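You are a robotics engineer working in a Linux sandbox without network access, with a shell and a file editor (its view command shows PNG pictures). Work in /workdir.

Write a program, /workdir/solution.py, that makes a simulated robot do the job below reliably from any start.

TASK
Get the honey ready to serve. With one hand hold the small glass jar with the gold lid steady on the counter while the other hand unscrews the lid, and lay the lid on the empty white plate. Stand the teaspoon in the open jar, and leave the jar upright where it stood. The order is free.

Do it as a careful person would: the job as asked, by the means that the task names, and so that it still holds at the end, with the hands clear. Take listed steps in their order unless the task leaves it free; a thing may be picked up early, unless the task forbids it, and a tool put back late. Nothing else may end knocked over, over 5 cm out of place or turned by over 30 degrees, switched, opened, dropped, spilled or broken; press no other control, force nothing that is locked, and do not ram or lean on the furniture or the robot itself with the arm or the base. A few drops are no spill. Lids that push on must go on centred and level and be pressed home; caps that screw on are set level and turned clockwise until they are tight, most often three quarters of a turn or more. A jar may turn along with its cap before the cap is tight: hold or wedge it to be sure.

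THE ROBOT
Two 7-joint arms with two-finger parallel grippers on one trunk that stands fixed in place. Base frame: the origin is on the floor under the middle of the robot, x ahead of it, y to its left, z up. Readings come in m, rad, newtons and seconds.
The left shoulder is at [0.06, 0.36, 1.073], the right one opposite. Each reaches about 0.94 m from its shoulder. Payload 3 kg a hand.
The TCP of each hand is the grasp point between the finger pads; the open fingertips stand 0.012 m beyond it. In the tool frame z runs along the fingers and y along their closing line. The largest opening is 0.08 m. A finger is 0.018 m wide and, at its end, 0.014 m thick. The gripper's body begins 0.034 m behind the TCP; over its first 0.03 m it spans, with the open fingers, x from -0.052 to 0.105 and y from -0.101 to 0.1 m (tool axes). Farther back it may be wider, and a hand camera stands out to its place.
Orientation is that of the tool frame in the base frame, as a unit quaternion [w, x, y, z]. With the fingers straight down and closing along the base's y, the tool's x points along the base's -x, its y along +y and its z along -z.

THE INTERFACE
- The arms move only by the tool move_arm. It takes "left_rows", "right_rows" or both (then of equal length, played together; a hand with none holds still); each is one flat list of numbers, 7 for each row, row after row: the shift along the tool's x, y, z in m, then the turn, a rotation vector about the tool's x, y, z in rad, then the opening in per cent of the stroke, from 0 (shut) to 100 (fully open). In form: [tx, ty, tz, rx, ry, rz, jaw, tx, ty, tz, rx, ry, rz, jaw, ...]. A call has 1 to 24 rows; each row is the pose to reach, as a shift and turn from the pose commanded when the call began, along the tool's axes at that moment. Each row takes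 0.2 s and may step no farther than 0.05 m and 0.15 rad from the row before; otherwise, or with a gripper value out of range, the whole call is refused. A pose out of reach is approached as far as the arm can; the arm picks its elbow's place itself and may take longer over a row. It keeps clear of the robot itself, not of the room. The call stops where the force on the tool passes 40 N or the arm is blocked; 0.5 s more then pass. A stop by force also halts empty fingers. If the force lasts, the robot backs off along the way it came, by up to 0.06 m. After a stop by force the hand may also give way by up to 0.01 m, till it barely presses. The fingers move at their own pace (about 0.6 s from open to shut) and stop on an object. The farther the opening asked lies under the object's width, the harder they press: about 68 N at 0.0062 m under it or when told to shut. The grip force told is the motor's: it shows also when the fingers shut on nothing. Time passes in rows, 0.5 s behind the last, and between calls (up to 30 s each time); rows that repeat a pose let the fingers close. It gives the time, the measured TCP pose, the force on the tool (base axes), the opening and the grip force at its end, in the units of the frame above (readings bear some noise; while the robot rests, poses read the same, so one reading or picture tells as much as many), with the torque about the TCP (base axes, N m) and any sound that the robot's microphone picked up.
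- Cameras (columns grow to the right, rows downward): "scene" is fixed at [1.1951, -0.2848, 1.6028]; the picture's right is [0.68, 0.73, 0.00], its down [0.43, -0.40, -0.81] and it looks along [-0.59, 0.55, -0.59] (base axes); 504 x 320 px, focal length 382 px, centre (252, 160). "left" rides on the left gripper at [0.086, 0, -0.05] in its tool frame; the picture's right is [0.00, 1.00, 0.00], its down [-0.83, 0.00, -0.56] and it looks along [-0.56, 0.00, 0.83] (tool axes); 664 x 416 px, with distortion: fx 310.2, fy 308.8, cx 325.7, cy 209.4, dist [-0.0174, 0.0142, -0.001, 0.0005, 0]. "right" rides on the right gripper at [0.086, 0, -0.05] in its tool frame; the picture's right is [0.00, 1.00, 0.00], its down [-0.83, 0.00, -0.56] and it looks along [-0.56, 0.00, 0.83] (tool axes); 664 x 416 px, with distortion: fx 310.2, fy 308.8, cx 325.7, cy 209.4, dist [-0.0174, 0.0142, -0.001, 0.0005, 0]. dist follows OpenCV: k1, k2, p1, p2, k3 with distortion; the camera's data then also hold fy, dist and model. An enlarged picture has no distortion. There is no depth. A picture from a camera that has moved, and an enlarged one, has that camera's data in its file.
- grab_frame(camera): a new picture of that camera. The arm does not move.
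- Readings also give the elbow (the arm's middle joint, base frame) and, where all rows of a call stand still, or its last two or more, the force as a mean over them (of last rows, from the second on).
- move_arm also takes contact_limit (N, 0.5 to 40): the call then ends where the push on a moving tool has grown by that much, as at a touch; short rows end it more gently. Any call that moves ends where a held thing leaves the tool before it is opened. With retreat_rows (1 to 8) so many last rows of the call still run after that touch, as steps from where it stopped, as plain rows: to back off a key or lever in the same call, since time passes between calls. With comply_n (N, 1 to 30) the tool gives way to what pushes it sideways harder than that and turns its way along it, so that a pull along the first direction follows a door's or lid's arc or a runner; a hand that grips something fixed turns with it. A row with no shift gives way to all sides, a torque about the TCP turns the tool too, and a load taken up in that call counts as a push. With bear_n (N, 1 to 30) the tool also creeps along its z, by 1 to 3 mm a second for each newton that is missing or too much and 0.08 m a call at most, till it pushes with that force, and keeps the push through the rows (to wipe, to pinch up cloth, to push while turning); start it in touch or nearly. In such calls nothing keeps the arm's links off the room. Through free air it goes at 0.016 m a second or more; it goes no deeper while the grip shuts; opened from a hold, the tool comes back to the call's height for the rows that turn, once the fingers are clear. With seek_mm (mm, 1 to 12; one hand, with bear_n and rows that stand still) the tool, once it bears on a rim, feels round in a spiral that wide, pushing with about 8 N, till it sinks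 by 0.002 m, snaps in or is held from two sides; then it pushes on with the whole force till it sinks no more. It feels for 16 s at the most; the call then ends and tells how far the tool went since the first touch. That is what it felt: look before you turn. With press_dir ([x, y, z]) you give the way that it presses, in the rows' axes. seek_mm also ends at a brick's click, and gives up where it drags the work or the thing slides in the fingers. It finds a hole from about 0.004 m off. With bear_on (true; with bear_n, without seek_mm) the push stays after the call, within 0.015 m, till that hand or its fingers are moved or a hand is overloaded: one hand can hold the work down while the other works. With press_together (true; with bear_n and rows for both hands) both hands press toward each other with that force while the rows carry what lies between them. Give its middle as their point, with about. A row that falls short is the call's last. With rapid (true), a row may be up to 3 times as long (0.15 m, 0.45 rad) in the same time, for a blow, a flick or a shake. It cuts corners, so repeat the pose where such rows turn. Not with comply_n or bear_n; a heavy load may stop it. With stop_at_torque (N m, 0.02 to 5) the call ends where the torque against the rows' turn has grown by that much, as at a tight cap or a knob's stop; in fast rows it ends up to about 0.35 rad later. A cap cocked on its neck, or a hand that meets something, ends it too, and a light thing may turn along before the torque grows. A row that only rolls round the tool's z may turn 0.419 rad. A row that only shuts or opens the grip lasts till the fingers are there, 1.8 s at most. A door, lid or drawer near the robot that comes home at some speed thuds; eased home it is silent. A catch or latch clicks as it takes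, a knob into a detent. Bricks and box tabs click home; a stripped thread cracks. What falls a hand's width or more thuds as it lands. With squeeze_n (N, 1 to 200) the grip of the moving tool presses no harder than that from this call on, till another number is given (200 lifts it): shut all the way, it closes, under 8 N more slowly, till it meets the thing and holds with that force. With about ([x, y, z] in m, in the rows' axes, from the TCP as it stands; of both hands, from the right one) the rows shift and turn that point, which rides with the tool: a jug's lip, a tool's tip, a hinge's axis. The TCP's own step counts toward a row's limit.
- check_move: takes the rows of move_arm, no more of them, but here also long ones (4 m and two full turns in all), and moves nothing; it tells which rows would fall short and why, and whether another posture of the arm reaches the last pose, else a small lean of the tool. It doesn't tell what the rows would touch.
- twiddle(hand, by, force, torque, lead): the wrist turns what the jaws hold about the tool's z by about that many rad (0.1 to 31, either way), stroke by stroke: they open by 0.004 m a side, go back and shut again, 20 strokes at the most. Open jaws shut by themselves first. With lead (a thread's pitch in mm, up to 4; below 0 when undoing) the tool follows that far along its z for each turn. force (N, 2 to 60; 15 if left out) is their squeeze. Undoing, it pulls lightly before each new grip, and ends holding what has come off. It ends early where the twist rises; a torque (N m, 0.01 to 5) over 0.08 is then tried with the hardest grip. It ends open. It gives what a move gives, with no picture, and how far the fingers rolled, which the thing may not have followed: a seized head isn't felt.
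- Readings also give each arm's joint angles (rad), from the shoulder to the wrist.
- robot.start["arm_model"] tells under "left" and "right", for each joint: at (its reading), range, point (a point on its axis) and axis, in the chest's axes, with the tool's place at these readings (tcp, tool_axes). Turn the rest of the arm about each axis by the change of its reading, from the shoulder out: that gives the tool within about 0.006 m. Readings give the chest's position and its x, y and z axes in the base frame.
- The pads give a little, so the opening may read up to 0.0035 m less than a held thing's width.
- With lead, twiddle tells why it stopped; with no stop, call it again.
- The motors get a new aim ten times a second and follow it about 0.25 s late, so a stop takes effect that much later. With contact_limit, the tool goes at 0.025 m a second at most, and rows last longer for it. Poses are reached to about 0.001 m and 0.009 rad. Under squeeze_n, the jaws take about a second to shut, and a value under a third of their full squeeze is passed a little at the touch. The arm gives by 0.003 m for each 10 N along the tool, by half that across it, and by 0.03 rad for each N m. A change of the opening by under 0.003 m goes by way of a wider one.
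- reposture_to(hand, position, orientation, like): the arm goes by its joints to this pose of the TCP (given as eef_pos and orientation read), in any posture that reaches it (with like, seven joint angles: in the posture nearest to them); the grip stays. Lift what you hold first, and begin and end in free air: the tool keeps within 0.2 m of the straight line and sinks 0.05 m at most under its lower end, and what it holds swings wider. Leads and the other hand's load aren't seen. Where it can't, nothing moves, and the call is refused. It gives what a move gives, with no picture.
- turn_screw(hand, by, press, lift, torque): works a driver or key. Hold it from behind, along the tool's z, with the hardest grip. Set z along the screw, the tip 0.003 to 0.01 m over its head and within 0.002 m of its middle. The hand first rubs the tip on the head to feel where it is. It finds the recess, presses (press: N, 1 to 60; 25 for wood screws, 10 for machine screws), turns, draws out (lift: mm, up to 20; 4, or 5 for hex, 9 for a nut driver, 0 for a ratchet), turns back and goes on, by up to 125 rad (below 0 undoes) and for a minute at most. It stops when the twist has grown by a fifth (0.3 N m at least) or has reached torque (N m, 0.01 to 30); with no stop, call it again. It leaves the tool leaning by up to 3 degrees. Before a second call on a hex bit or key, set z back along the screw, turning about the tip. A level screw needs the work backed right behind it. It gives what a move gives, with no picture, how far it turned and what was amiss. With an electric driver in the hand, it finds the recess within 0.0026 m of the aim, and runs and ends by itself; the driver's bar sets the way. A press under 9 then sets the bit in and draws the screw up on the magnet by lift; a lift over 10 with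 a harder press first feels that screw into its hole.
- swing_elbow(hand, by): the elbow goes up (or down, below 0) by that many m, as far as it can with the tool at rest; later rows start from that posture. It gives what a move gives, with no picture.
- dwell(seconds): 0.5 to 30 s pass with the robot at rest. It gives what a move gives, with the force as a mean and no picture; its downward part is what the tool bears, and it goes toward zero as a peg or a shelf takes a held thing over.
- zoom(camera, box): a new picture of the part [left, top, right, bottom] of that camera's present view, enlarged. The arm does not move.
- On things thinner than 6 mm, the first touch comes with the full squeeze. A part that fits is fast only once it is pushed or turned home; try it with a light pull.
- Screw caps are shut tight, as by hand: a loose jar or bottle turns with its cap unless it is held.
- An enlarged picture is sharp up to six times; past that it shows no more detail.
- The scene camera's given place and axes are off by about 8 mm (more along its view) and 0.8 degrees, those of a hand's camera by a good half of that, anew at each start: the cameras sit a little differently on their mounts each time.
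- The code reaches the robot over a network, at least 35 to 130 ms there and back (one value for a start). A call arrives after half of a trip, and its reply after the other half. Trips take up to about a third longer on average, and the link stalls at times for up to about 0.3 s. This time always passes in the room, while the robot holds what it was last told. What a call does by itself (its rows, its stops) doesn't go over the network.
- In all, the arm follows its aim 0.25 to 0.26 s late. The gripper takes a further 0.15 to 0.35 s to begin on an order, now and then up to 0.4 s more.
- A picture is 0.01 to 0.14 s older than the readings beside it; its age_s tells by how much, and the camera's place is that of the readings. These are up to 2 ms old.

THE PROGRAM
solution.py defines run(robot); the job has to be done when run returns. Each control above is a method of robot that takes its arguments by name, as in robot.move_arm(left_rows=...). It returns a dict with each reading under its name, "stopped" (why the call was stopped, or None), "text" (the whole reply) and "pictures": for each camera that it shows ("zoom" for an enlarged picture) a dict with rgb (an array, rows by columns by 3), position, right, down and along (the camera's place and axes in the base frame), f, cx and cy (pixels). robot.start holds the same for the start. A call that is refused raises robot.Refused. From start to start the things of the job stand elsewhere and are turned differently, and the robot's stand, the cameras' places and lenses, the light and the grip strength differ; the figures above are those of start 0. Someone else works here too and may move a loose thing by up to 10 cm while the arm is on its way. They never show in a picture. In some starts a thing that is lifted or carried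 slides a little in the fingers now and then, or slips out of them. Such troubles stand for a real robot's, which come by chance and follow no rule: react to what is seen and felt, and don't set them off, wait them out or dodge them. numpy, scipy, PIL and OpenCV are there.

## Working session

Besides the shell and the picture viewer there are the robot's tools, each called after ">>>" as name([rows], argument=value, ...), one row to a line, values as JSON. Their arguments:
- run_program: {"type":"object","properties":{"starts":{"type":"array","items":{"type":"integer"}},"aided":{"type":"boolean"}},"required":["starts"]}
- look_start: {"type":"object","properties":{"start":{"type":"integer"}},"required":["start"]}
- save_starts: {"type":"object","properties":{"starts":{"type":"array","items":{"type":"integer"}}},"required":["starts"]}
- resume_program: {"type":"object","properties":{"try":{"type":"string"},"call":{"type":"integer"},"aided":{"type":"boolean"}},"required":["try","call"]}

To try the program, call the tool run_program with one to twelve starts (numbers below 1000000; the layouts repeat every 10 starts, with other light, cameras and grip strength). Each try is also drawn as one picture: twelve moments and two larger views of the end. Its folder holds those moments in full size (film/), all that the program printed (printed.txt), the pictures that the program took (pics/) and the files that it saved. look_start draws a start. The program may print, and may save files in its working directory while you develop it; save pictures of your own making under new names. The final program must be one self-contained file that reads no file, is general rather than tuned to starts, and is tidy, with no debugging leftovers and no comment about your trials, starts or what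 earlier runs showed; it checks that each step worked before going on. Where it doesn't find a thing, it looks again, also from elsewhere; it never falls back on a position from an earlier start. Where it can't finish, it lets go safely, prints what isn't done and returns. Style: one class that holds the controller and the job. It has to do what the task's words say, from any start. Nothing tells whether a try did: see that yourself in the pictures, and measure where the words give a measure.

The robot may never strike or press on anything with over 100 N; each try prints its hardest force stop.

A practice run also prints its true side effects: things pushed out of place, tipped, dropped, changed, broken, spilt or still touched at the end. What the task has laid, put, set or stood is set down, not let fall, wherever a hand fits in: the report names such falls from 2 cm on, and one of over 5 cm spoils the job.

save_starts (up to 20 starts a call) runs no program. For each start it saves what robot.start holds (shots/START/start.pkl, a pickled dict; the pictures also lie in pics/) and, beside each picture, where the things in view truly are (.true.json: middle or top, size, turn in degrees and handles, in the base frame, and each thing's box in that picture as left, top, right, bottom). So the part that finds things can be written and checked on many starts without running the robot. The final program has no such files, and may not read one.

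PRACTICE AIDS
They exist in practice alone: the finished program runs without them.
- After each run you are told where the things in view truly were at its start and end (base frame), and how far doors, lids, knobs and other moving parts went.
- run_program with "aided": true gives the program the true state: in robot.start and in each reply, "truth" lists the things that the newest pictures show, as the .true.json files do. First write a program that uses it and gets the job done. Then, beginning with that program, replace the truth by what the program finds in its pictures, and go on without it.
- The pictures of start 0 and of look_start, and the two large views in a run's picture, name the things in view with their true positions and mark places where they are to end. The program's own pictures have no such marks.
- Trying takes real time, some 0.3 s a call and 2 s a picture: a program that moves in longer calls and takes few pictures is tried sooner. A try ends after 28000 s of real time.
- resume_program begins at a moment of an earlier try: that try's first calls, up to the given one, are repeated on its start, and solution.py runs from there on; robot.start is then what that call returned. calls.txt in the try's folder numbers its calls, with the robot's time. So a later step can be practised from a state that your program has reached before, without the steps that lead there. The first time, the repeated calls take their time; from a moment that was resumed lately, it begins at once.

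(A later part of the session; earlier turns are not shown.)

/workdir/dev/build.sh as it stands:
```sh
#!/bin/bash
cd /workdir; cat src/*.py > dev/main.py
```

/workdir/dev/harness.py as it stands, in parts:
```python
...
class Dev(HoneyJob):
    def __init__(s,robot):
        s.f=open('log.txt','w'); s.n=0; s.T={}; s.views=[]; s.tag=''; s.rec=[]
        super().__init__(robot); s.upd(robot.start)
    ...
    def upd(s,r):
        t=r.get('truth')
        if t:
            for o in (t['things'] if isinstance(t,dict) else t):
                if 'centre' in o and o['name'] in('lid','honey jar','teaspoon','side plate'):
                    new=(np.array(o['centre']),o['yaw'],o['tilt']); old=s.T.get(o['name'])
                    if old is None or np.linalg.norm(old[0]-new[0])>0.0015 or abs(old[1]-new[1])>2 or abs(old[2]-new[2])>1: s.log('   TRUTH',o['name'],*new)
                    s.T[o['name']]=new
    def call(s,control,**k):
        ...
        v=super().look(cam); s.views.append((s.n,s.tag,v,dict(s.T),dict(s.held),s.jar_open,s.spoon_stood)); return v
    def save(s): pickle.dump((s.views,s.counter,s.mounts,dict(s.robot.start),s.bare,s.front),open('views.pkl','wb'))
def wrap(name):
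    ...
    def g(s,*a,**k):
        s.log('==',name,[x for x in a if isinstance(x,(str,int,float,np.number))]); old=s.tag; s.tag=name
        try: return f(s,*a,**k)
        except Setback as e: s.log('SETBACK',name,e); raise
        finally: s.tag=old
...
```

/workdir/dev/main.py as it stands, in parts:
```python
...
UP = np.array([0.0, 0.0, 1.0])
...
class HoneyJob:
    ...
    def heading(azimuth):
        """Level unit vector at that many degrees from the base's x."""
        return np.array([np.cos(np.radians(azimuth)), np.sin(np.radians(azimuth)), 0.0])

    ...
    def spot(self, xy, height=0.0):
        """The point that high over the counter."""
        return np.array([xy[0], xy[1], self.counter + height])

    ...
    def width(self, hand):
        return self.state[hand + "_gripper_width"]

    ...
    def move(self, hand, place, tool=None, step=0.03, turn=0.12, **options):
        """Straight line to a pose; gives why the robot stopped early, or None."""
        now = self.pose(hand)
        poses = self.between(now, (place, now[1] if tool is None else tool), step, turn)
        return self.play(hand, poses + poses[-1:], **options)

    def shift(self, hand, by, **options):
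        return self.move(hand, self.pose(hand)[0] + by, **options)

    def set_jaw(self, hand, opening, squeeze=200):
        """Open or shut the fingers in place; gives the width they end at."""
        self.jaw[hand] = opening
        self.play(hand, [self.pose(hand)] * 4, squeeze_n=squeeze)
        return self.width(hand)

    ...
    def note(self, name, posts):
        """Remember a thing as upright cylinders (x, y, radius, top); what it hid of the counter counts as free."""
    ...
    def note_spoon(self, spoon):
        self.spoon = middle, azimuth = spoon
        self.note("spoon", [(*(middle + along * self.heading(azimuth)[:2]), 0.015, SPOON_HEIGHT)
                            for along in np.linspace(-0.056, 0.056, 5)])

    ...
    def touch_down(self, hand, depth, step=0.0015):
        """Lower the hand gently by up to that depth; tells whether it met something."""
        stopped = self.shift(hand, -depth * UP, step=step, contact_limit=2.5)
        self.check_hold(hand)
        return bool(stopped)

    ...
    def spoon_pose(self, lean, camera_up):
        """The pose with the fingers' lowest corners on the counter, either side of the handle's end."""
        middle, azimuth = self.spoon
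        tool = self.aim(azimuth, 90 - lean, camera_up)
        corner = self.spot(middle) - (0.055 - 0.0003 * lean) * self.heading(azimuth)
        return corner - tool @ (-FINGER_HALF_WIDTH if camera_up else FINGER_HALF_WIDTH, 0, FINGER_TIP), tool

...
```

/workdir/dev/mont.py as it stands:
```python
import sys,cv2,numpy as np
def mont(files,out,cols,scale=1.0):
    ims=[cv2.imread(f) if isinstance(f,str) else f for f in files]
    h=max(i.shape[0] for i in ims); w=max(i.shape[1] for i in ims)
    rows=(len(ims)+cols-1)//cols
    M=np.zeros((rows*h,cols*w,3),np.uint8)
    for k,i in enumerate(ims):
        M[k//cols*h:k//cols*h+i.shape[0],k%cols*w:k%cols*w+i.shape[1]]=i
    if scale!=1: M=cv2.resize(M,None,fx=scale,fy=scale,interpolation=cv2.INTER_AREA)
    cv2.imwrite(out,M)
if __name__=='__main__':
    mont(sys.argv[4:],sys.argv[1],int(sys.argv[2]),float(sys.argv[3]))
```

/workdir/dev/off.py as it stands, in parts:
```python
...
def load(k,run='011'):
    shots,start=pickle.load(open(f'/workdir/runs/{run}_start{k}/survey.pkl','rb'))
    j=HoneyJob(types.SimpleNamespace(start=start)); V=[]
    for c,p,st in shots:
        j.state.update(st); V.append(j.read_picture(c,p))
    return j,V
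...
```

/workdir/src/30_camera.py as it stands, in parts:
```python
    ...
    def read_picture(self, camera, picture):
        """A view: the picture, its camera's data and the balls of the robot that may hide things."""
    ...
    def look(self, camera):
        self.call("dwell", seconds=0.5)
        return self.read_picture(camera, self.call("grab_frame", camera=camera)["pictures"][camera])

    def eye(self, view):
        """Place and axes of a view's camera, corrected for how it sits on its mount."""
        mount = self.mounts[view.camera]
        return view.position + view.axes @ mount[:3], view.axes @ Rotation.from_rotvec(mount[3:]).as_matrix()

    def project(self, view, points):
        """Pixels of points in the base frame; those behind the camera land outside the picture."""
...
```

View /workdir/runs/013_start3/film.png

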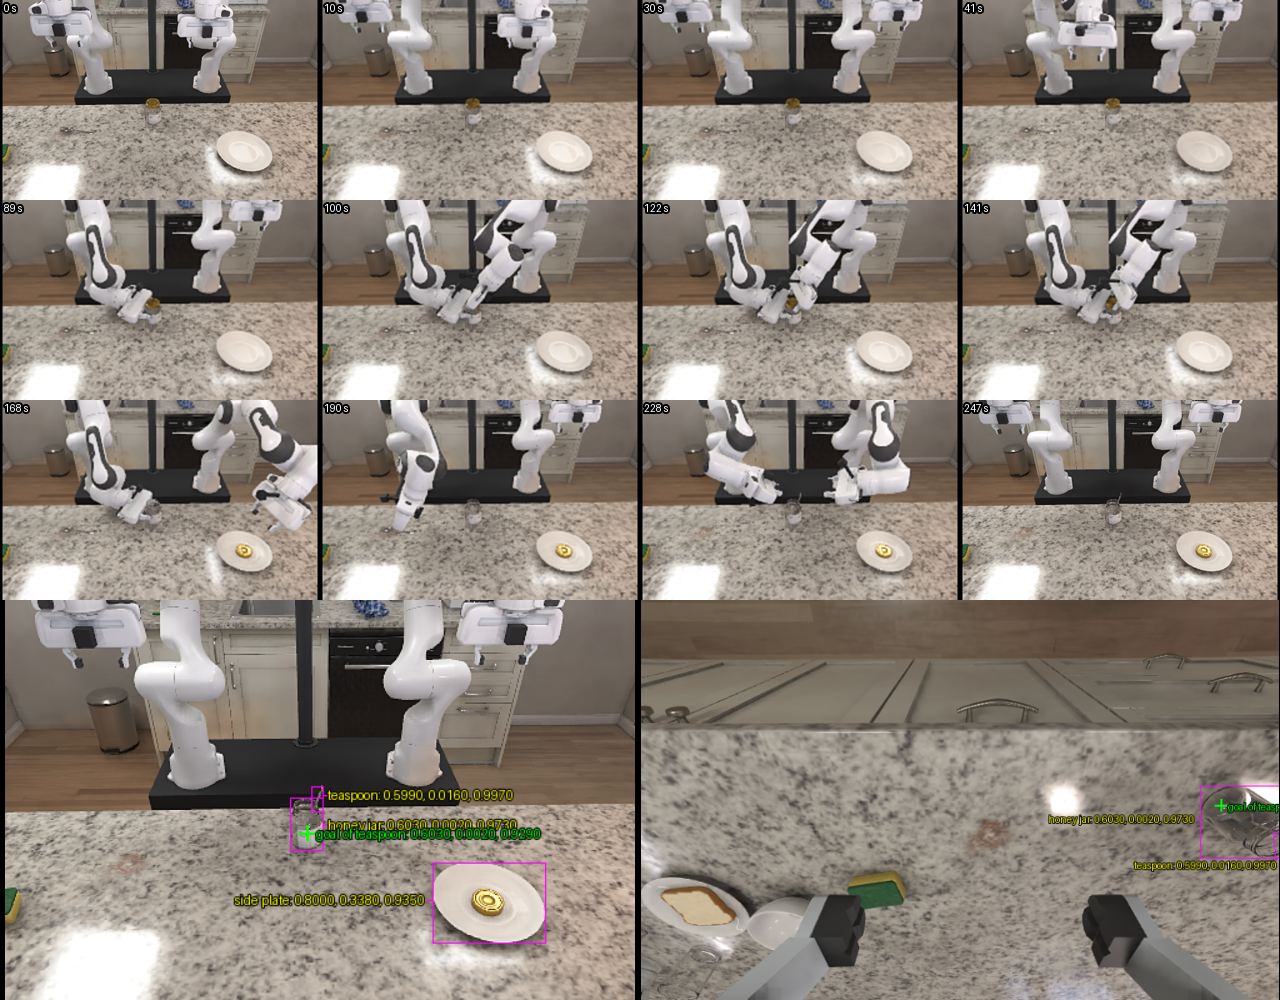

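>>> run_program(starts=[0,1,2,4,5,6,7,8,9], aided=true)

```text
start 0: the program ran to its end; ended at 277 s after 135 calls; force stops 0; side effects: none; picture: runs/014_start0/film.png
truly, at the start (base frame, m): honey jar middle [0.588, 0.189, 0.973], turned 48.0 degrees; side plate middle [0.951, 0.407, 0.935], turned -27.0 degrees; teaspoon middle [0.651, 0.026, 0.932], turned 31.0 degrees; honey jar top [0.588, 0.189, 0.929], turned 48.0 degrees; lid middle [0.588, 0.189, 1.017], turned 48.0 degrees
truly, at the end (base frame, m): honey jar middle [0.588, 0.19, 0.973], turned 48.0 degrees; side plate middle [0.951, 0.407, 0.935], turned -27.0 degrees; teaspoon middle [0.592, 0.175, 0.997], turned 104.0 degrees; honey jar top [0.588, 0.19, 0.929], turned 48.0 degrees
calls 135 t 276.4 cpu 63

start 1: the program ran to its end; ended at 325 s after 159 calls; force stops 0; side effects: none; picture: runs/014_start1/film.png
truly, at the start (base frame, m): honey jar middle [0.809, 0.253, 0.973], turned 37.0 degrees; side plate middle [0.624, 0.606, 0.935], turned 5.0 degrees; teaspoon middle [0.568, -0.114, 0.932], turned -130.0 degrees; honey jar top [0.809, 0.253, 0.929], turned 37.0 degrees; lid middle [0.809, 0.253, 1.017], turned 37.0 degrees
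truly, at the end (base frame, m): honey jar middle [0.81, 0.253, 0.973], turned 39.0 degrees; side plate middle [0.624, 0.606, 0.935], turned 5.0 degrees; lid middle [0.623, 0.608, 0.938], turned 112.0 degrees
calls 159 t 324.7 cpu 67

start 2: the program ran to its end; ended at 232 s after 109 calls; force stops 0; side effects: honey jar was pushed out of place; honey jar is still touched; honey jar/cap is still touched; picture: runs/014_start2/film.png
truly, at the start (base frame, m): honey jar middle [0.844, 0.137, 0.973], turned -74.0 degrees; side plate middle [1.112, 0.196, 0.935], turned 111.0 degrees; teaspoon middle [0.677, -0.071, 0.932], turned -54.0 degrees; honey jar top [0.844, 0.137, 0.929], turned -74.0 degrees
truly, at the end (base frame, m): honey jar middle [0.689, 0.124, 0.973], turned -74.0 degrees; side plate middle [1.112, 0.196, 0.935], turned 111.0 degrees; teaspoon middle [0.677, -0.071, 0.932], turned -54.0 degrees; lid middle [0.69, 0.154, 1.085], turned 24.0 degrees
FAIL 109 Setback('the plate is out of reach')
calls 109 t 232.1 cpu 60

start 4: the program ran to its end; ended at 256 s after 133 calls; force stops 0; side effects: none; picture: runs/014_start4/film.png
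truly, at the start (base frame, m): honey jar middle [0.575, -0.026, 0.973], turned 122.0 degrees; side plate middle [0.888, 0.338, 0.935], turned -109.0 degrees; teaspoon middle [0.869, -0.034, 0.932], turned 19.0 degrees; honey jar top [0.575, -0.026, 0.929], turned 122.0 degrees; lid middle [0.575, -0.026, 1.017], turned 122.0 degrees
truly, at the end (base frame, m): honey jar middle [0.576, -0.026, 0.973], turned 122.0 degrees; side plate middle [0.888, 0.338, 0.935], turned -109.0 degrees; teaspoon middle [0.567, -0.017, 0.996], turned -38.0 degrees; honey jar top [0.576, -0.026, 0.929], turned 122.0 degrees
calls 133 t 255.8 cpu 61

start 5: the program ran to its end; ended at 255 s after 127 calls; force stops 0; side effects: none; picture: runs/014_start5/film.png
truly, at the start (base frame, m): honey jar middle [0.611, 0.183, 0.973], turned 85.0 degrees; side plate middle [0.754, 0.49, 0.935], turned -42.0 degrees; teaspoon middle [0.589, -0.058, 0.932], turned -158.0 degrees; honey jar top [0.611, 0.183, 0.929], turned 85.0 degrees; lid middle [0.611, 0.183, 1.017], turned 85.0 degrees
truly, at the end (base frame, m): honey jar middle [0.612, 0.184, 0.973], turned 85.0 degrees; side plate middle [0.754, 0.49, 0.935], turned -42.0 degrees; teaspoon middle [0.603, 0.174, 0.996], turned 54.0 degrees; honey jar top [0.612, 0.184, 0.929], turned 85.0 degrees
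truly, parts that move: middle unit top drawer slides from 0 (shut) to 480 (open) mm: 0 at the start, 0 to 0 on the way, 0 at the end
calls 127 t 254.6 cpu 63

start 6: the program ran to its end; ended at 279 s after 143 calls; force stops 0; side effects: none; picture: runs/014_start6/film.png
truly, at the start (base frame, m): honey jar middle [0.57, -0.165, 0.973], turned -2.0 degrees; side plate middle [0.635, 0.213, 0.935], turned -86.0 degrees; teaspoon middle [0.76, -0.077, 0.932], turned 127.0 degrees; honey jar top [0.57, -0.165, 0.929], turned -2.0 degrees; lid middle [0.57, -0.165, 1.017], turned -2.0 degrees
truly, at the end (base frame, m): honey jar middle [0.571, -0.164, 0.973], turned -2.0 degrees; side plate middle [0.635, 0.213, 0.935], turned -86.0 degrees; teaspoon middle [0.563, -0.155, 0.996], turned -43.0 degrees; honey jar top [0.571, -0.164, 0.929], turned -2.0 degrees; lid middle [0.633, 0.216, 0.938], turned 37.0 degrees
calls 143 t 278.5 cpu 63

start 7: the program ran to its end; ended at 249 s after 127 calls; force stops 0; side effects: none; picture: runs/014_start7/film.png
truly, at the start (base frame, m): honey jar middle [0.615, 0.0, 0.973], turned 155.0 degrees; side plate middle [0.786, 0.384, 0.935], turned -151.0 degrees; teaspoon middle [0.801, -0.024, 0.932], turned -19.0 degrees; honey jar top [0.615, 0.0, 0.929], turned 155.0 degrees; lid middle [0.615, 0.0, 1.017], turned 155.0 degrees
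truly, at the end (base frame, m): honey jar middle [0.615, 0.0, 0.973], turned 154.0 degrees; side plate middle [0.786, 0.384, 0.935], turned -151.0 degrees; teaspoon middle [0.608, -0.012, 0.996], turned 42.0 degrees; honey jar top [0.615, 0.0, 0.929], turned 154.0 degrees
calls 127 t 249.1 cpu 62

start 8: the program ran to its end; ended at 249 s after 124 calls; force stops 0; side effects: none; picture: runs/014_start8/film.png
truly, at the start (base frame, m): honey jar middle [0.732, 0.244, 0.973], turned -15.0 degrees; side plate middle [0.479, 0.44, 0.935], turned 63.0 degrees; teaspoon middle [0.472, -0.275, 0.932], turned 116.0 degrees; honey jar top [0.732, 0.244, 0.929], turned -15.0 degrees; lid middle [0.732, 0.244, 1.017], turned -15.0 degrees
truly, at the end (base frame, m): honey jar middle [0.732, 0.245, 0.973], turned -15.0 degrees; side plate middle [0.479, 0.44, 0.935], turned 63.0 degrees; teaspoon middle [0.745, 0.25, 0.996], turned -149.0 degrees; honey jar top [0.732, 0.245, 0.929], turned -15.0 degrees; lid middle [0.479, 0.443, 0.938], turned -116.0 degrees
calls 124 t 248.7 cpu 62

start 9: the program ran to its end; ended at 241 s after 113 calls; force stops 0; side effects: honey jar was pushed out of place; picture: runs/014_start9/film.png
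truly, at the start (base frame, m): honey jar middle [0.925, 0.08, 0.973], turned 115.0 degrees; side plate middle [0.871, 0.436, 0.935], turned 157.0 degrees; teaspoon middle [0.723, 0.094, 0.932], turned -73.0 degrees; honey jar top [0.925, 0.08, 0.929], turned 115.0 degrees
truly, at the end (base frame, m): honey jar middle [0.648, -0.037, 0.973], turned 116.0 degrees; side plate middle [0.871, 0.436, 0.935], turned 157.0 degrees; teaspoon middle [0.717, 0.091, 0.933], turned -79.0 degrees; honey jar top [0.648, -0.037, 0.929], turned 116.0 degrees; middle unit top drawer middle [0.795, 0.207, 0.77], slid to 0.0 (shut 0.0, open 0.48); lid middle [0.872, 0.438, 0.938], turned 57.0 degrees
truly, parts that move: middle unit top drawer slides from 0 (shut) to 480 (open) mm: 0 at the start, 0 to 0 on the way, 0 at the end
FAIL 113 Setback('the left hand was stopped: stopped in row 4 (left hand): the held thing left the tool; the commanded pose is now the measured one')
calls 113 t 240.5 cpu 63
```

```bash
cd /workdir; cut -c1-250 runs/014_start9/log.txt | grep -A22 "== pick_spoon" | grep -v '^  '; for k in 0 1 2 4 5 6 7 8 9; do echo "-- $k"; grep -E "find_|REFUSED|leant|stopped" runs/014_start$k/log.txt | grep -v "as much as was asked" | cut -c1-200 | sed 's/array//; s/np.int64//' | awk '{$2="";print}' | sed 's/-> .* score/score/' | tr '\n' ';' ; echo; done; grep -h "drawer" runs/014_start5/log.txt | head
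```

```text
[102 216s] == pick_spoon []
[103 220s] reposture_to right {} p [ 0.5329 -0.2228  1.1759] F [0.4, 0.4, -0.9] T [0.0, 0.0, -0.02] w 0.0799 clr [0.243 0.215] 
[104 222s] reposture_to right {} p [ 0.4196 -0.4201  1.2639] F [-0.8, -0.1, 0.0] T [0.01, 0.0, -0.03] w 0.0799 clr [0.234 0.289] 
[105 224s] reposture_to left {} p [0.8028 0.323  1.0587] F [0.1, -0.4, 0.1] T [0.0, 0.01, 0.05] w 0.0796 clr [0.19  0.102] 
[106 226s] reposture_to left {} p [0.7123 0.1306 1.0759] F [-0.6, -0.1, 0.4] T [-0.04, 0.0, -0.02] w 0.0796 clr [0.218 0.121] 
[108 227s]     find_spoon 1 -> (array([0.724, 0.098]), np.int64(284)) score 2.83 err mm [1. 4.]
[109 233s] move_arm left {} p [0.7135 0.1392 0.9978] F [0.2, 0.3, 0.8] T [-0.02, -0.02, 0.03] w 0.0307 clr [0.148 0.05 ] 
[110 234s] move_arm left {} p [0.7135 0.1423 0.9507] F [0.0, 1.3, 0.1] T [-0.01, 0.03, -0.03] w 0.0307 clr [0.104 0.006] 
[111 237s] move_arm left {'contact_limit': 2.5} p [0.7129 0.1426 0.9401] F [0.5, -0.5, 0.0] T [0.0, 0.0, 0.0] w 0.0307 clr [ 0.093 -0.002] ["stopped in row 10 (left hand): the force on the tool changed by as much as was asked; the commanded pose now 
[112 239s] move_arm left {'squeeze_n': 60} p [0.7129 0.1426 0.9403] F [0.0, 0.0, 0.4] T [0.0, 0.05, 0.02] w 0.0074 clr [ 0.093 -0.009] 
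[112 239s]    TRUTH teaspoon [0.723 0.094 0.932] -77.0 21
[113 240s] move_arm left {} p [0.712  0.1414 0.9601] F [-0.2, -0.5, 0.3] T [0.03, -0.01, -0.01] w 0.0 clr [0.122 0.012] ['stopped in row 4 (left hand): the held thing left the tool; the commanded pose is now the measured one']
[113 240s]    TRUTH teaspoon [0.717 0.091 0.933] -79.0 176
[113 240s] SETBACK pick_spoon the left hand was stopped: stopped in row 4 (left hand): the held thing left the tool; the commanded pose is now the measured one
[113 240s] Traceback (most recent call last):
-- 0
[36  find_lid 11 score [0.87 0.6 ] err mm [ 0.8 -0.2];[36  find_plate 11 score [0.38 0.7 ] err mm [ 1. -1.];[36  find_spoon 11 score 2.38 err mm [-1. -2.];[41  find_lid 1 score [0.91 0.69] err mm [0. 0.6];[44  find_lid 1 score [0.84 0.59] err mm [0.4 1.8];[50  find_lid 1 score [0.9 0.75] err mm [0.4 0.2];[83  find_plate 1 score [0.33 0.77] err mm [1. 1.];[97  find_spoon 1 score 2.84 err mm [-1. -2.];[109  find_mouth 1 score 0.63 err mm [-0.2 0. ];
-- 1
[35  find_lid 11 score [ 0.9 -1. -1. 0.64] err mm [-0.2 0.6];[35  find_plate 11 score [0.38 0.54] err mm [0. 2.];[35  find_spoon 11 score 2.71 err mm [-2. 0.];[41  find_lid 1 score [0.93 0.71] err mm [-0.2 -0.2];[44  find_lid 1 score [0.94 0.67] err mm [ 0.6 -1.8];[59  find_lid 1 score [0.94 0.66] err mm [ 0.4 -0.6];[62  find_lid 1 score [0.9 0.54] err mm [-0.4 1.4];[69  find_lid 1 score [0.92 0.78] err mm [-0.2 0.6];[94  find_plate 1 score [0.37 0.57] err mm [0. 2.];[109  find_spoon 1 score 2.88 err mm [-4. -2.];[121  find_mouth 1 score 0.55 err mm [-0.1 0. ];[138  find_mouth 1 score 0.58 err mm [0. 0.1];[141  find_mouth 1 score 0.62 err mm [ 0.8 -1.2];
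-- 2
[35  find_lid 11 score [ 0.91 -1. 0.66] err mm [-0.4 -0.6];[35  find_plate 11 score [0.39 0.71] err mm [0. 0.];[35  find_spoon 11 score 2.71 err mm [-3. 3.];[41  find_lid 1 score [0.93 0.65] err mm [-0.8 -1. ];[44  find_lid 1 score [0.93 0.6 ] err mm [ 0. -2.6];[58  find_lid 1 score [0.94 0.62] err mm [ 0.3 -0.3];[61  find_lid 1 score [0.89 0.51] err mm [-0.1 2.1];[68  find_lid 1 score [0.91 0.74] err mm [-1.1 -0.7];
-- 4
[35  find_lid 11 score [0.92 0.63] err mm [ 0.2 -0.4];[35  find_plate 11 score [0.39 0.71] err mm [ 0. -2.];[35  find_spoon 11 score 2.52 err mm [-1. -0.];[40  find_lid 1 score [0.93 0.64] err mm [ 0.2 -0.8];[43  find_lid 1 score [0.78 0.58] err mm [ 0.2 -0.4];[50  find_lid 1 score [0.89 0.72] err mm [ 0. -1.2];[74  find_plate 1 score [0.28 0.65] err mm [0. 0.];[91  find_spoon 1 score 3.44 err mm [-3. -2.];[103  find_mouth 1 score 0.55 err mm [ 0.1 -0.4];
-- 5
[35  find_lid 11 score [0.91 0.62] err mm [0.6 0.6];[35  find_plate 11 score [0.32 0.73] err mm [0. 0.];[35  find_spoon 11 score 2.69 err mm [3. 0.];[40  find_lid 1 score [0.96 0.68] err mm [-0.2 -0.2];[43  find_lid 1 score [0.91 0.59] err mm [0.2 1.4];[50  find_lid 1 score [0.89 0.75] err mm [0.2 0.2];[73  find_plate 1 score [0.34 0.67] err mm [0. 0.];[90  find_spoon 1 score 3.51 err mm [5. 2.];[103  find_mouth 1 score 0.55 err mm [-1.4 0. ];
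-- 6
[35  find_lid 11 score [0.91 0.64] err mm [-0.4 0.6];[35  find_plate 11 score [0.41 0.71] err mm [-1. 1.];[35  find_spoon 11 score 2.79 err mm [0. 1.];[41  find_lid 1 score [0.93 0.67] err mm [-0.4 0.6];[44  find_lid 1 score [0.83 0.69] err mm [0. 1.4];[51  find_lid 1 score [0.91 0.78] err mm [0. 0.6];[88  find_plate 1 score [0.28 0.69] err mm [-1. 1.];[104  find_spoon 1 score 3.24 err mm [ 2. -3.];[116  find_mouth 1 score 0.54 err mm [-0.9 -0.3];
-- 7
[35  find_lid 11 score [0.92 0.66] err mm [0.2 0. ];[35  find_plate 11 score [0.42 0.66] err mm [0. 0.];[35  find_spoon 11 score 2.53 err mm [-1. -0.];[40  find_lid 1 score [0.94 0.7 ] err mm [-0.2 0. ];[43  find_lid 1 score [0.84 0.65] err mm [0.2 1.2];[50  find_lid 1 score [0.91 0.77] err mm [0. 0.];[73  find_plate 1 score [0.35 0.7 ] err mm [0. 0.];[89  find_spoon 1 score 2.59 err mm [-1. 2.];[101  find_mouth 1 score 0.53 err mm [ 1.1 -4.8];
-- 8
[35  find_lid 11 score [ 0.89 0.01 -1. -1. 0.67] err mm [0.8 0.4];[35  find_plate 11 score [0.4 0.72] err mm [ 1. -0.];[35  find_spoon 11 score 3.07 err mm [ 2. -1.];[40  find_lid 1 score [0.94 0.65] err mm [0. 0.];[43  find_lid 1 score [0.9 0.62] err mm [0. 0.8];[50  find_lid 1 score [0.9 0.76] err mm [-0.4 0. ];[74  find_plate 1 score [0.3 0.76] err mm [-1. -0.];[88  find_spoon 1 score 3.29 err mm [ 2. -1.];[101  find_mouth 1 score 0.56 err mm [-0.3 -0.2];
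-- 9
[35  find_lid 11 score [ 0.92 -1. 0.59] err mm [ 0.2 -0.4];[35  find_plate 11 score [0.34 0.72] err mm [ 1. -0.];[35  find_spoon 11 score 2.21 err mm [ 1. -0.];[41  find_lid 1 score [0.95 0.66] err mm [ 0.2 -0.4];[44  find_lid 1 score [0.93 0.63] err mm [ 1. -1.6];[59  find_lid 1 score [0.96 0.65] err mm [ 0. -0.5];[62  find_lid 1 score [0.89 0.61] err mm [0.4 0.7];[69  find_lid 1 score [0.92 0.76] err mm [-0.8 0.7];[93  find_plate 1 score [0.35 0.68] err mm [ 1. -0.];[108  find_spoon 1 score 2.83 err mm [1. 4.];[113  move_arm left {} p [0.712 0.1414 0.9601] F [-0.2, -0.5, 0.3] T [0.03, -0.01, -0.01] w 0.0 clr [0.122 0.012] ['stopped in row 4 (left hand): the held thing left the tool; the commanded pose;[113  SETBACK pick_spoon the left hand was stopped: stopped in row 4 (left hand): the held thing left the tool; the commanded pose is now the measured one;raise  {hand} hand was stopped: {stopped}");main.Setback:  left hand was stopped: stopped in row 4 (left hand): the held thing left the tool; the commanded pose is now the measured one;
```

View /workdir/runs/014_start5/film.png

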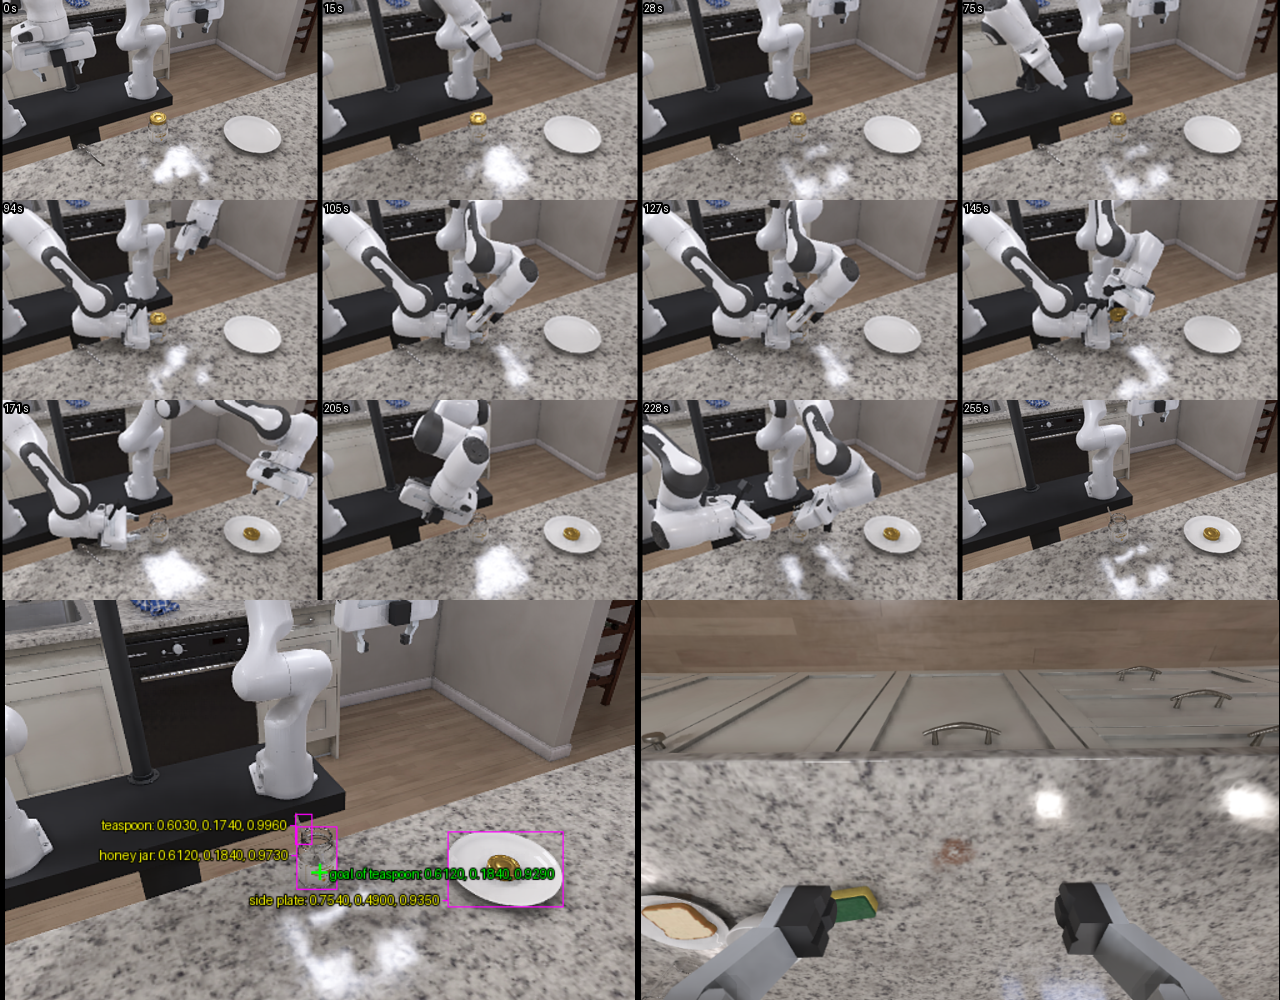

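```bash
cd /workdir; for k in 0 1 4 5 6 7 8 9; do echo "-- $k"; grep -A40 "== pick_spoon" runs/014_start$k/log.txt | grep -A3 "squeeze_n': 60" | cut -c1-150|head -4; done; python3 dev/mont.py dev/m.png 4 0.7 $(for k in 0 1 7 8; do ls runs/014_start$k/pics/*.png | grep -v scene| tail -8 | head -8; done)
```

```text
-- 0
[101 218s] move_arm left {'squeeze_n': 60} p [0.6111 0.0003 0.9399] F [-0.4, -0.6, 0.4] T [-0.01, 0.0, -0.02] w 0.0079 clr [ 0.093 -0.009] 
[102 221s] move_arm left {} p [0.6122 0.0007 1.0195] F [0.5, -0.2, 0.0] T [0.02, -0.01, -0.02] w 0.0079 clr [0.18  0.071] 
[102 221s]    TRUTH teaspoon [0.652 0.026 1.011] 32.0 1
[102 221s] == stand_spoon []
-- 1
[113 244s] move_arm right {'squeeze_n': 60} p [ 0.5911 -0.0809  0.9399] F [0.4, -0.2, 0.1] T [-0.03, -0.01, 0.05] w 0.007 clr [ 0.051 -0.009] 
[113 244s]    TRUTH teaspoon [ 0.565 -0.112  0.932] -130.0 5
[114 246s] move_arm right {} p [ 0.591  -0.0818  1.0193] F [-0.6, 0.0, -0.5] T [0.03, 0.0, 0.02] w 0.007 clr [0.107 0.071] 
[114 246s]    TRUTH teaspoon [ 0.565 -0.113  1.012] -130.0 5
-- 4
[95 194s] move_arm right {'squeeze_n': 60} p [ 0.8244 -0.0498  0.9399] F [0.5, 0.2, 0.7] T [-0.01, 0.04, -0.03] w 0.0078 clr [ 0.03 -0.01] 
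[96 196s] move_arm right {} p [ 0.8237 -0.0494  1.0198] F [0.6, 0.6, -0.4] T [-0.01, 0.05, 0.02] w 0.0078 clr [0.102 0.071] 
[96 196s]    TRUTH teaspoon [ 0.869 -0.034  1.012] 19.0 0
[96 196s] == stand_spoon []
-- 5
[94 200s] move_arm left {'squeeze_n': 60} p [ 0.6354 -0.0383  0.9399] F [-0.3, 0.4, -0.6] T [-0.01, 0.01, -0.04] w 0.0078 clr [ 0.092 -0.01 ] 
[95 202s] move_arm left {} p [ 0.6349 -0.0382  1.0203] F [0.6, 0.0, -0.3] T [0.01, -0.03, -0.02] w 0.0078 clr [0.169 0.072] 
[95 202s]    TRUTH teaspoon [ 0.588 -0.058  1.012] -157.0 0
[95 202s] == stand_spoon []
-- 6
[108 220s] move_arm right {'squeeze_n': 60} p [ 0.7887 -0.1166  0.9388] F [0.2, -0.2, 0.0] T [0.03, 0.02, 0.03] w 0.0078 clr [ 0.098 -0.01 ] 
[108 220s]    TRUTH teaspoon [ 0.76  -0.077  0.932] 126.0 3
[109 222s] move_arm right {} p [ 0.7877 -0.116   1.019 ] F [-0.3, 0.4, -0.5] T [-0.03, -0.02, 0.03] w 0.0078 clr [0.144 0.073] 
[109 222s]    TRUTH teaspoon [ 0.759 -0.077  1.012] 126.0 3
-- 7
[93 195s] move_arm left {'squeeze_n': 60} p [ 0.7578 -0.0082  0.9389] F [0.2, -0.1, 0.3] T [-0.02, -0.02, 0.0] w 0.0077 clr [ 0.047 -0.01 ] 
[93 195s]    TRUTH teaspoon [ 0.801 -0.023  0.932] -19.0 3
[94 198s] move_arm left {} p [ 0.7578 -0.0075  1.0185] F [0.2, 0.0, -0.5] T [0.05, 0.04, 0.02] w 0.0077 clr [0.116 0.061] 
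[94 198s]    TRUTH teaspoon [ 0.801 -0.022  1.012] -19.0 3
-- 8
[92 198s] move_arm right {'squeeze_n': 60} p [ 0.4925 -0.316   0.9399] F [-0.9, 0.6, -0.3] T [0.02, 0.02, -0.01] w 0.0074 clr [ 0.092 -0.009] 
[93 200s] move_arm right {} p [ 0.4923 -0.316   1.0193] F [0.0, 0.4, 0.1] T [0.01, -0.01, 0.01] w 0.0074 clr [0.156 0.071] 
[93 200s]    TRUTH teaspoon [ 0.472 -0.275  1.011] 116.0 1
[93 200s] == stand_spoon []
-- 9
[112 239s] move_arm left {'squeeze_n': 60} p [0.7129 0.1426 0.9403] F [0.0, 0.0, 0.4] T [0.0, 0.05, 0.02] w 0.0074 clr [ 0.093 -0.009] 
[112 239s]    TRUTH teaspoon [0.723 0.094 0.932] -77.0 21
[113 240s] move_arm left {} p [0.712  0.1414 0.9601] F [-0.2, -0.5, 0.3] T [0.03, -0.01, -0.01] w 0.0 clr [0.122 0.012] ['stopped in row 4 (left hand)
[113 240s]    TRUTH teaspoon [0.717 0.091 0.933] -79.0 176
```

View /workdir/dev/m.png

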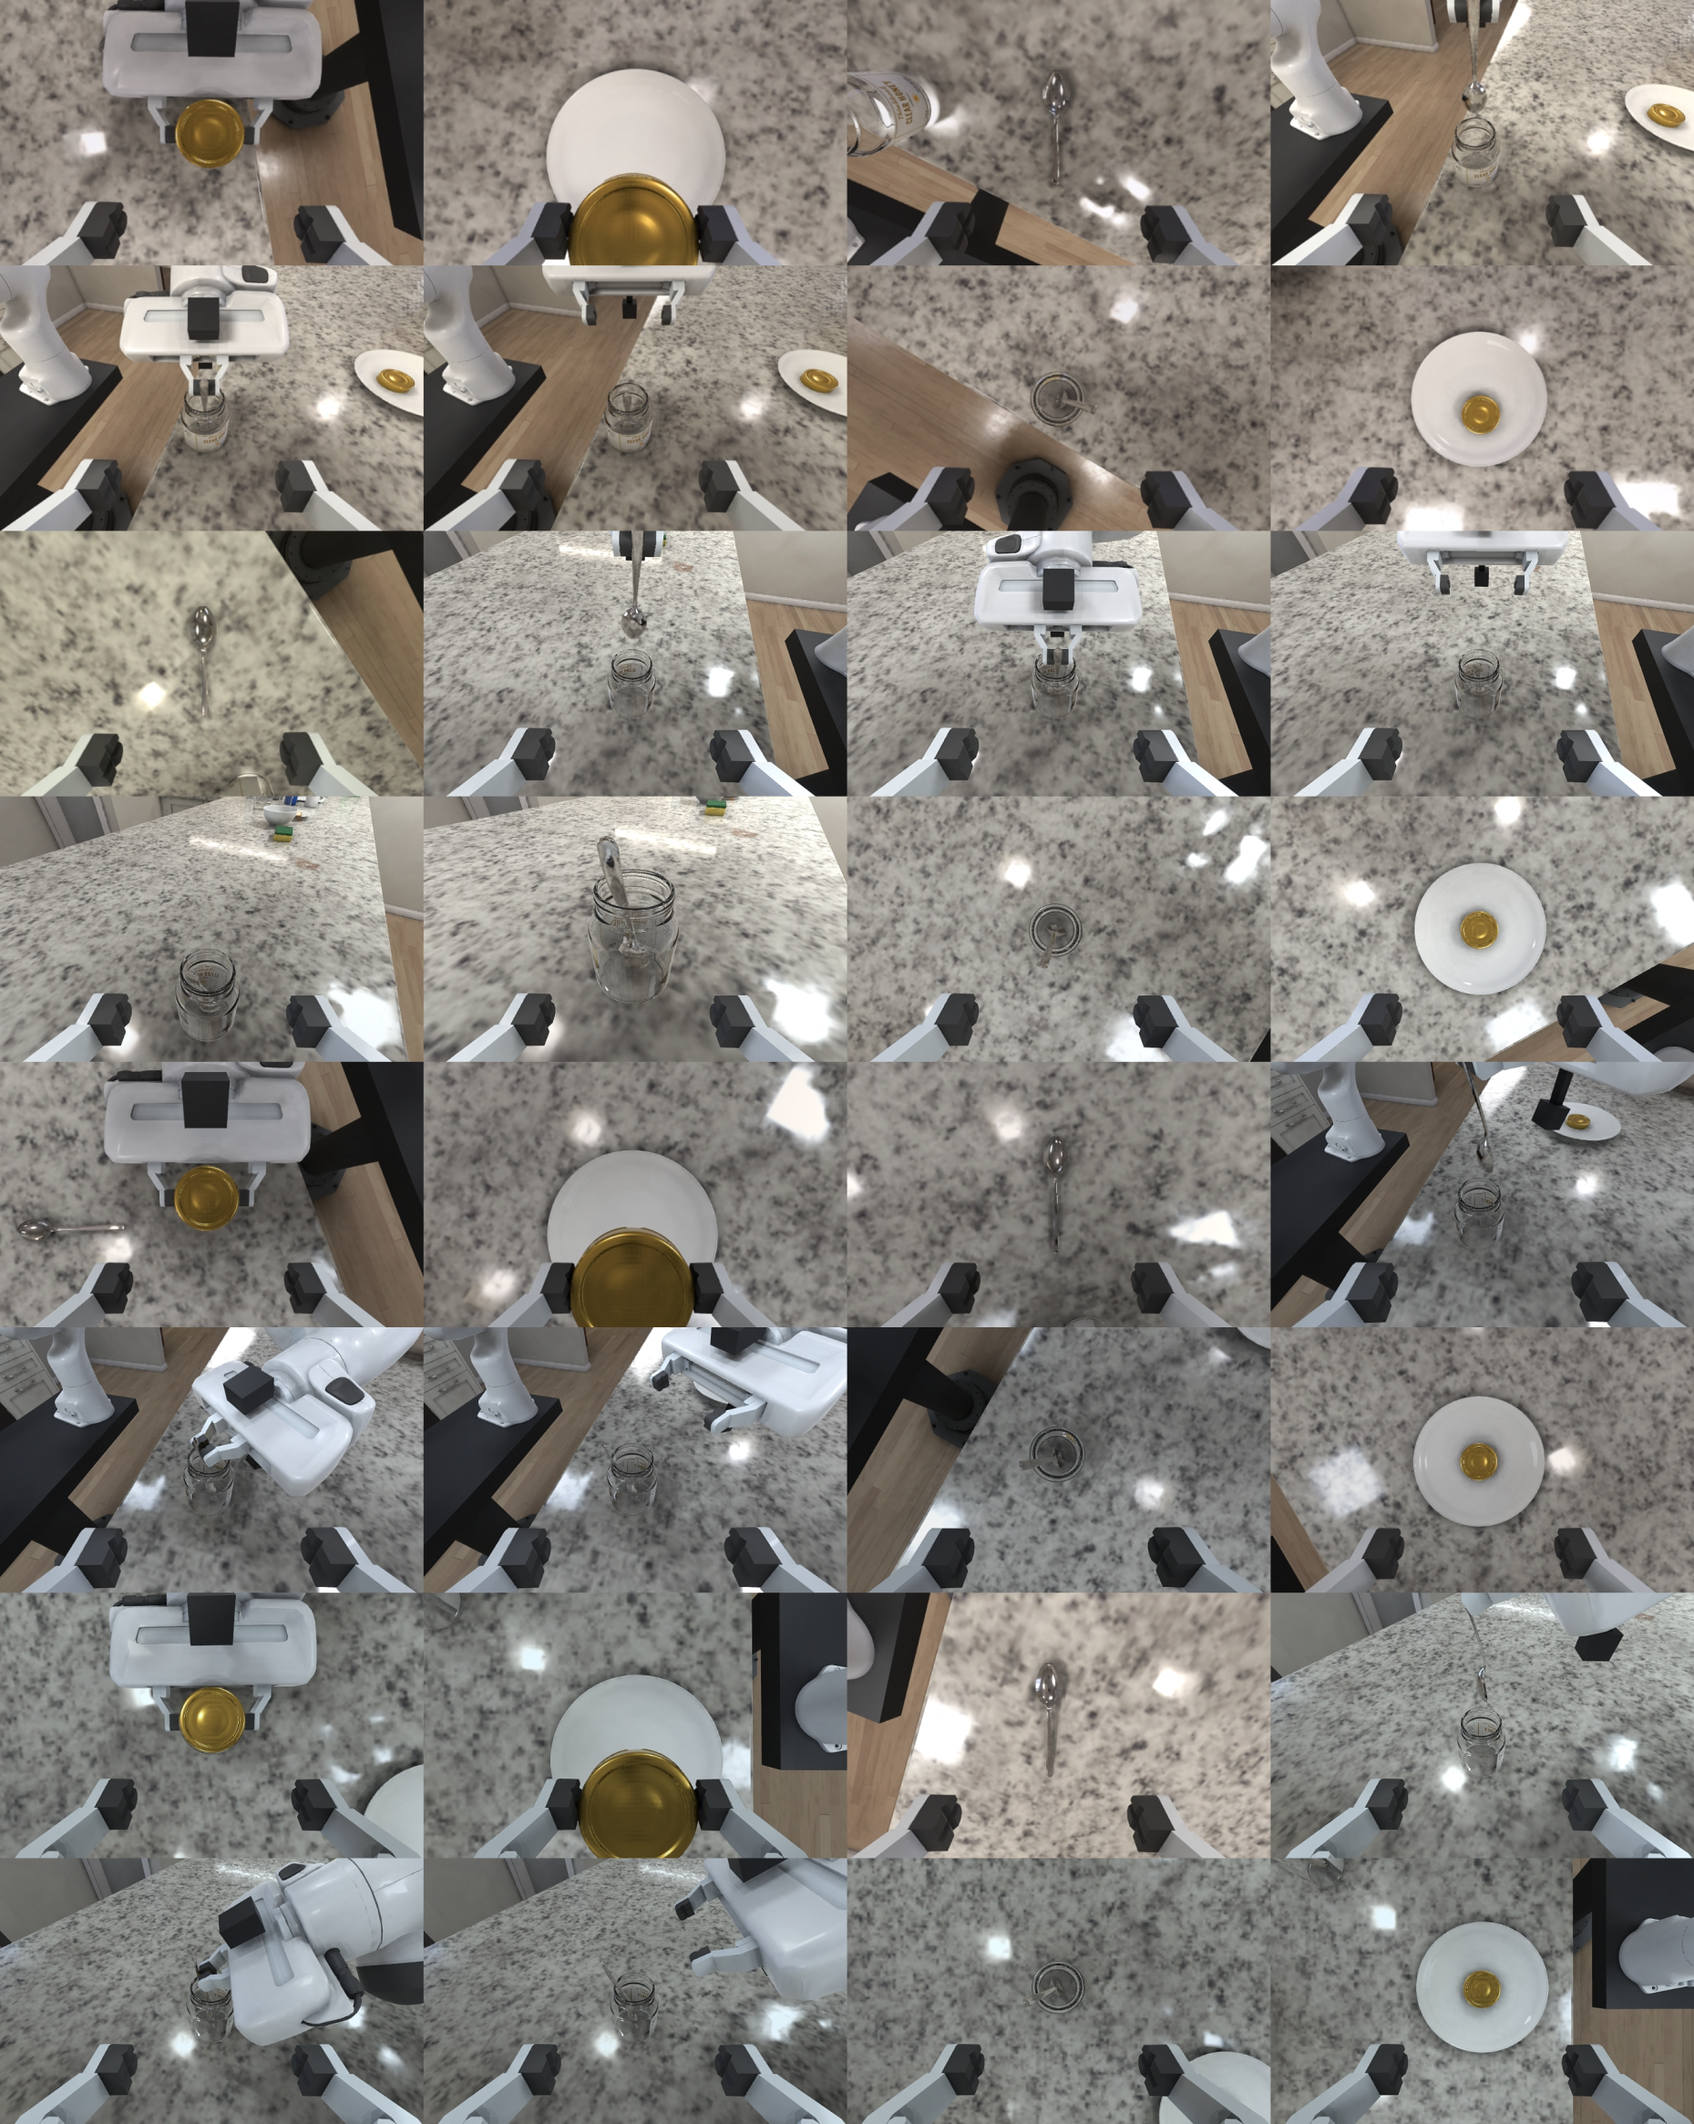

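```bash
cd /workdir; sed -n '104,114p' runs/014_start9/calls.txt | cut -c1-150; python3 - <<'E'
s=open('dev/harness.py').read()
s=s.replace("""old=s.tag; s.tag=name
""","""old=s.tag; s.tag=name
        s.snaps[s.n]=pickle.dumps({k:v for k,v in s.__dict__.items() if k not in('robot','f','views','snaps','debug','state','chains','room')})
""")
s=s.replace("s.rec=[]","s.snaps={}")
s=s.replace("s.bare,s.front),open('views.pkl','wb'))","s.bare,s.front),open('views.pkl','wb')); pickle.dump(s.snaps,open('snaps.pkl','wb'))")
s+='''
def resumed(robot,folder,n=None):
    import types,os
    views,counter,mounts,start,bare,front=pickle.load(open(f'/workdir/runs/{folder}/views.pkl','rb'))
    now=dict(robot.start); j=Dev(types.SimpleNamespace(start=start)); j.robot=robot; j.state.update(now)
    j.counter,j.mounts,j.bare,j.front=counter,mounts,bare,front
    if n is not None:
        j.__dict__.update(pickle.loads(pickle.load(open(f'/workdir/runs/{folder}/snaps.pkl','rb'))[n]))
    j.note('none',[]); j.start0=start; j.upd(now)
    j.save=lambda: pickle.dump((j.views,j.counter,j.mounts,start,j.bare,j.front),open('views.pkl','wb'))
    return j
'''
open('dev/harness.py','w').write(s)
s=open('src/30_camera.py').read()
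s=s.replace('''    def eye(self''','''    def look_closer(self, view, point, size):
        """An enlarged picture, about that many m high, round a point in a view just taken."""
        half = size / 2 * view.focal[0] / np.linalg.norm(point - view.position) * view.size / view.size[1]
        half = np.minimum(half, view.size / 2)
        middle = np.clip(self.project(view, point), half, view.size - half)
        reply = self.call("zoom", camera=view.camera, box=[*(middle - half).tolist(), *(middle + half).tolist()])
        return self.read_picture(view.camera, reply["pictures"]["zoom"])

    def eye(self''')
open('src/30_camera.py','w').write(s)
E
dev/build.sh
cat > solution.py <<'E'
import sys; sys.path.insert(0,'/workdir/dev')
from harness import *
def run(robot):
    j=resumed(robot,'014_start9'); h='left'
    j.note_spoon((np.array([0.724,0.098]),284))
    v=j.look(h); z=j.look_closer(v,j.spot(j.spoon[0],0.007),0.17); j.views.append((j.n,'zoom',z,dict(j.T)))
    for lean,lat,sq in ((25,0,60),(25,0.004,60),(25,-0.004,60),(25,0.004,6),(25,-0.004,6),(10,0.004,60),(10,-0.004,6),(40,0.004,6),(40,-0.004,60)):
        j.call('grab_frame',camera=h)
        c,yaw,tilt=j.T['teaspoon']
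        j.note_spoon((c[:2]+lat*j.heading(yaw+90)[:2],yaw))
        place,tool=j.spoon_pose(lean,True); j.jaw[h]=0.03
        j.move(h,place+0.03*UP,tool); j.move(h,place+0.01*UP,tool); j.touch_down(h,0.018)
        w=j.set_jaw(h,0,sq); t0=j.T['teaspoon']; w2=j.set_jaw(h,0,max(sq,30)); t1=j.T['teaspoon']
        r=j.shift(h,0.04*UP,step=0.012); t2=j.T['teaspoon']
        print(lean,lat,sq,'tilt0',tilt,'w',w,w2,j.width(h),'tilts',t0[2],t1[2],t2[2],t2[0],r)
        j.move(h,place+0.002*UP); j.set_jaw(h,0.03); j.move(h,place+0.1*UP)
    j.save()
E
```

```text
104 222.1 s reposture_to
105 224.3 s reposture_to
106 225.7 s reposture_to
107 226.8 s dwell
108 226.9 s grab_frame
109 232.6 s move_arm
110 234.2 s move_arm
111 236.7 s move_arm
112 239.1 s move_arm
113 240.5 s move_arm
```

>>> resume_program(try="014_start9", call=106, aided=true)

```text
start 9: the program ran to its end; ended at 364 s after 93 calls; force stops 0; side effects: honey jar was pushed out of place; picture: runs/015_start9/film.png
truly, at the start (base frame, m): honey jar middle [0.925, 0.08, 0.973], turned 115.0 degrees; side plate middle [0.871, 0.436, 0.935], turned 157.0 degrees; teaspoon middle [0.723, 0.094, 0.932], turned -73.0 degrees; honey jar top [0.925, 0.08, 0.929], turned 115.0 degrees
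truly, at the end (base frame, m): honey jar middle [0.649, -0.037, 0.973], turned 115.0 degrees; side plate middle [0.871, 0.436, 0.935], turned 157.0 degrees; teaspoon middle [0.727, 0.112, 0.932], turned -45.0 degrees; honey jar top [0.649, -0.037, 0.929], turned 115.0 degrees; middle unit top drawer middle [0.795, 0.207, 0.77], slid to 0.0 (shut 0.0, open 0.48); lid middle [0.872, 0.437, 0.938], turned 58.0 degrees
truly, parts that move: middle unit top drawer slides from 0 (shut) to 480 (open) mm: 0 at the start, 0 to 0 on the way, 0 at the end; middle unit second drawer slides from 0 (shut) to 480 (open) mm: 0 at the start, 0 to 0 on the way, 0 at the end
25 0 60 tilt0 0 w 0.0072 0.0072 0.0072 tilts 3 3 3 [0.723 0.093 0.972] None
25 0.004 60 tilt0 5 w 0.0073 0.0073 0.0073 tilts 8 8 8 [0.725 0.096 0.973] None
25 -0.004 60 tilt0 5 w 0.0074 0.0074 0.0 tilts 0 0 18 [0.72  0.103 0.933] None
25 0.004 6 tilt0 18 w 0.0019 0.0015 0.0015 tilts 91 92 92 [0.728 0.104 0.971] None
25 -0.004 6 tilt0 18 w 0.0068 0.0068 0.0067 tilts 16 16 16 [0.736 0.109 0.972] None
10 0.004 60 tilt0 18 w 0.0074 0.0074 0.0 tilts 18 18 18 [0.732 0.108 0.932] None
10 -0.004 6 tilt0 18 w 0.0077 0.0077 0.0076 tilts 13 13 13 [0.73  0.105 0.971] None
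40 0.004 6 tilt0 18 w 0.0079 0.0066 0.0066 tilts 18 19 19 [0.731 0.109 0.972] None
40 -0.004 60 tilt0 18 w 0.0064 0.0064 0.0064 tilts 15 15 15 [0.727 0.11  0.972] None
```

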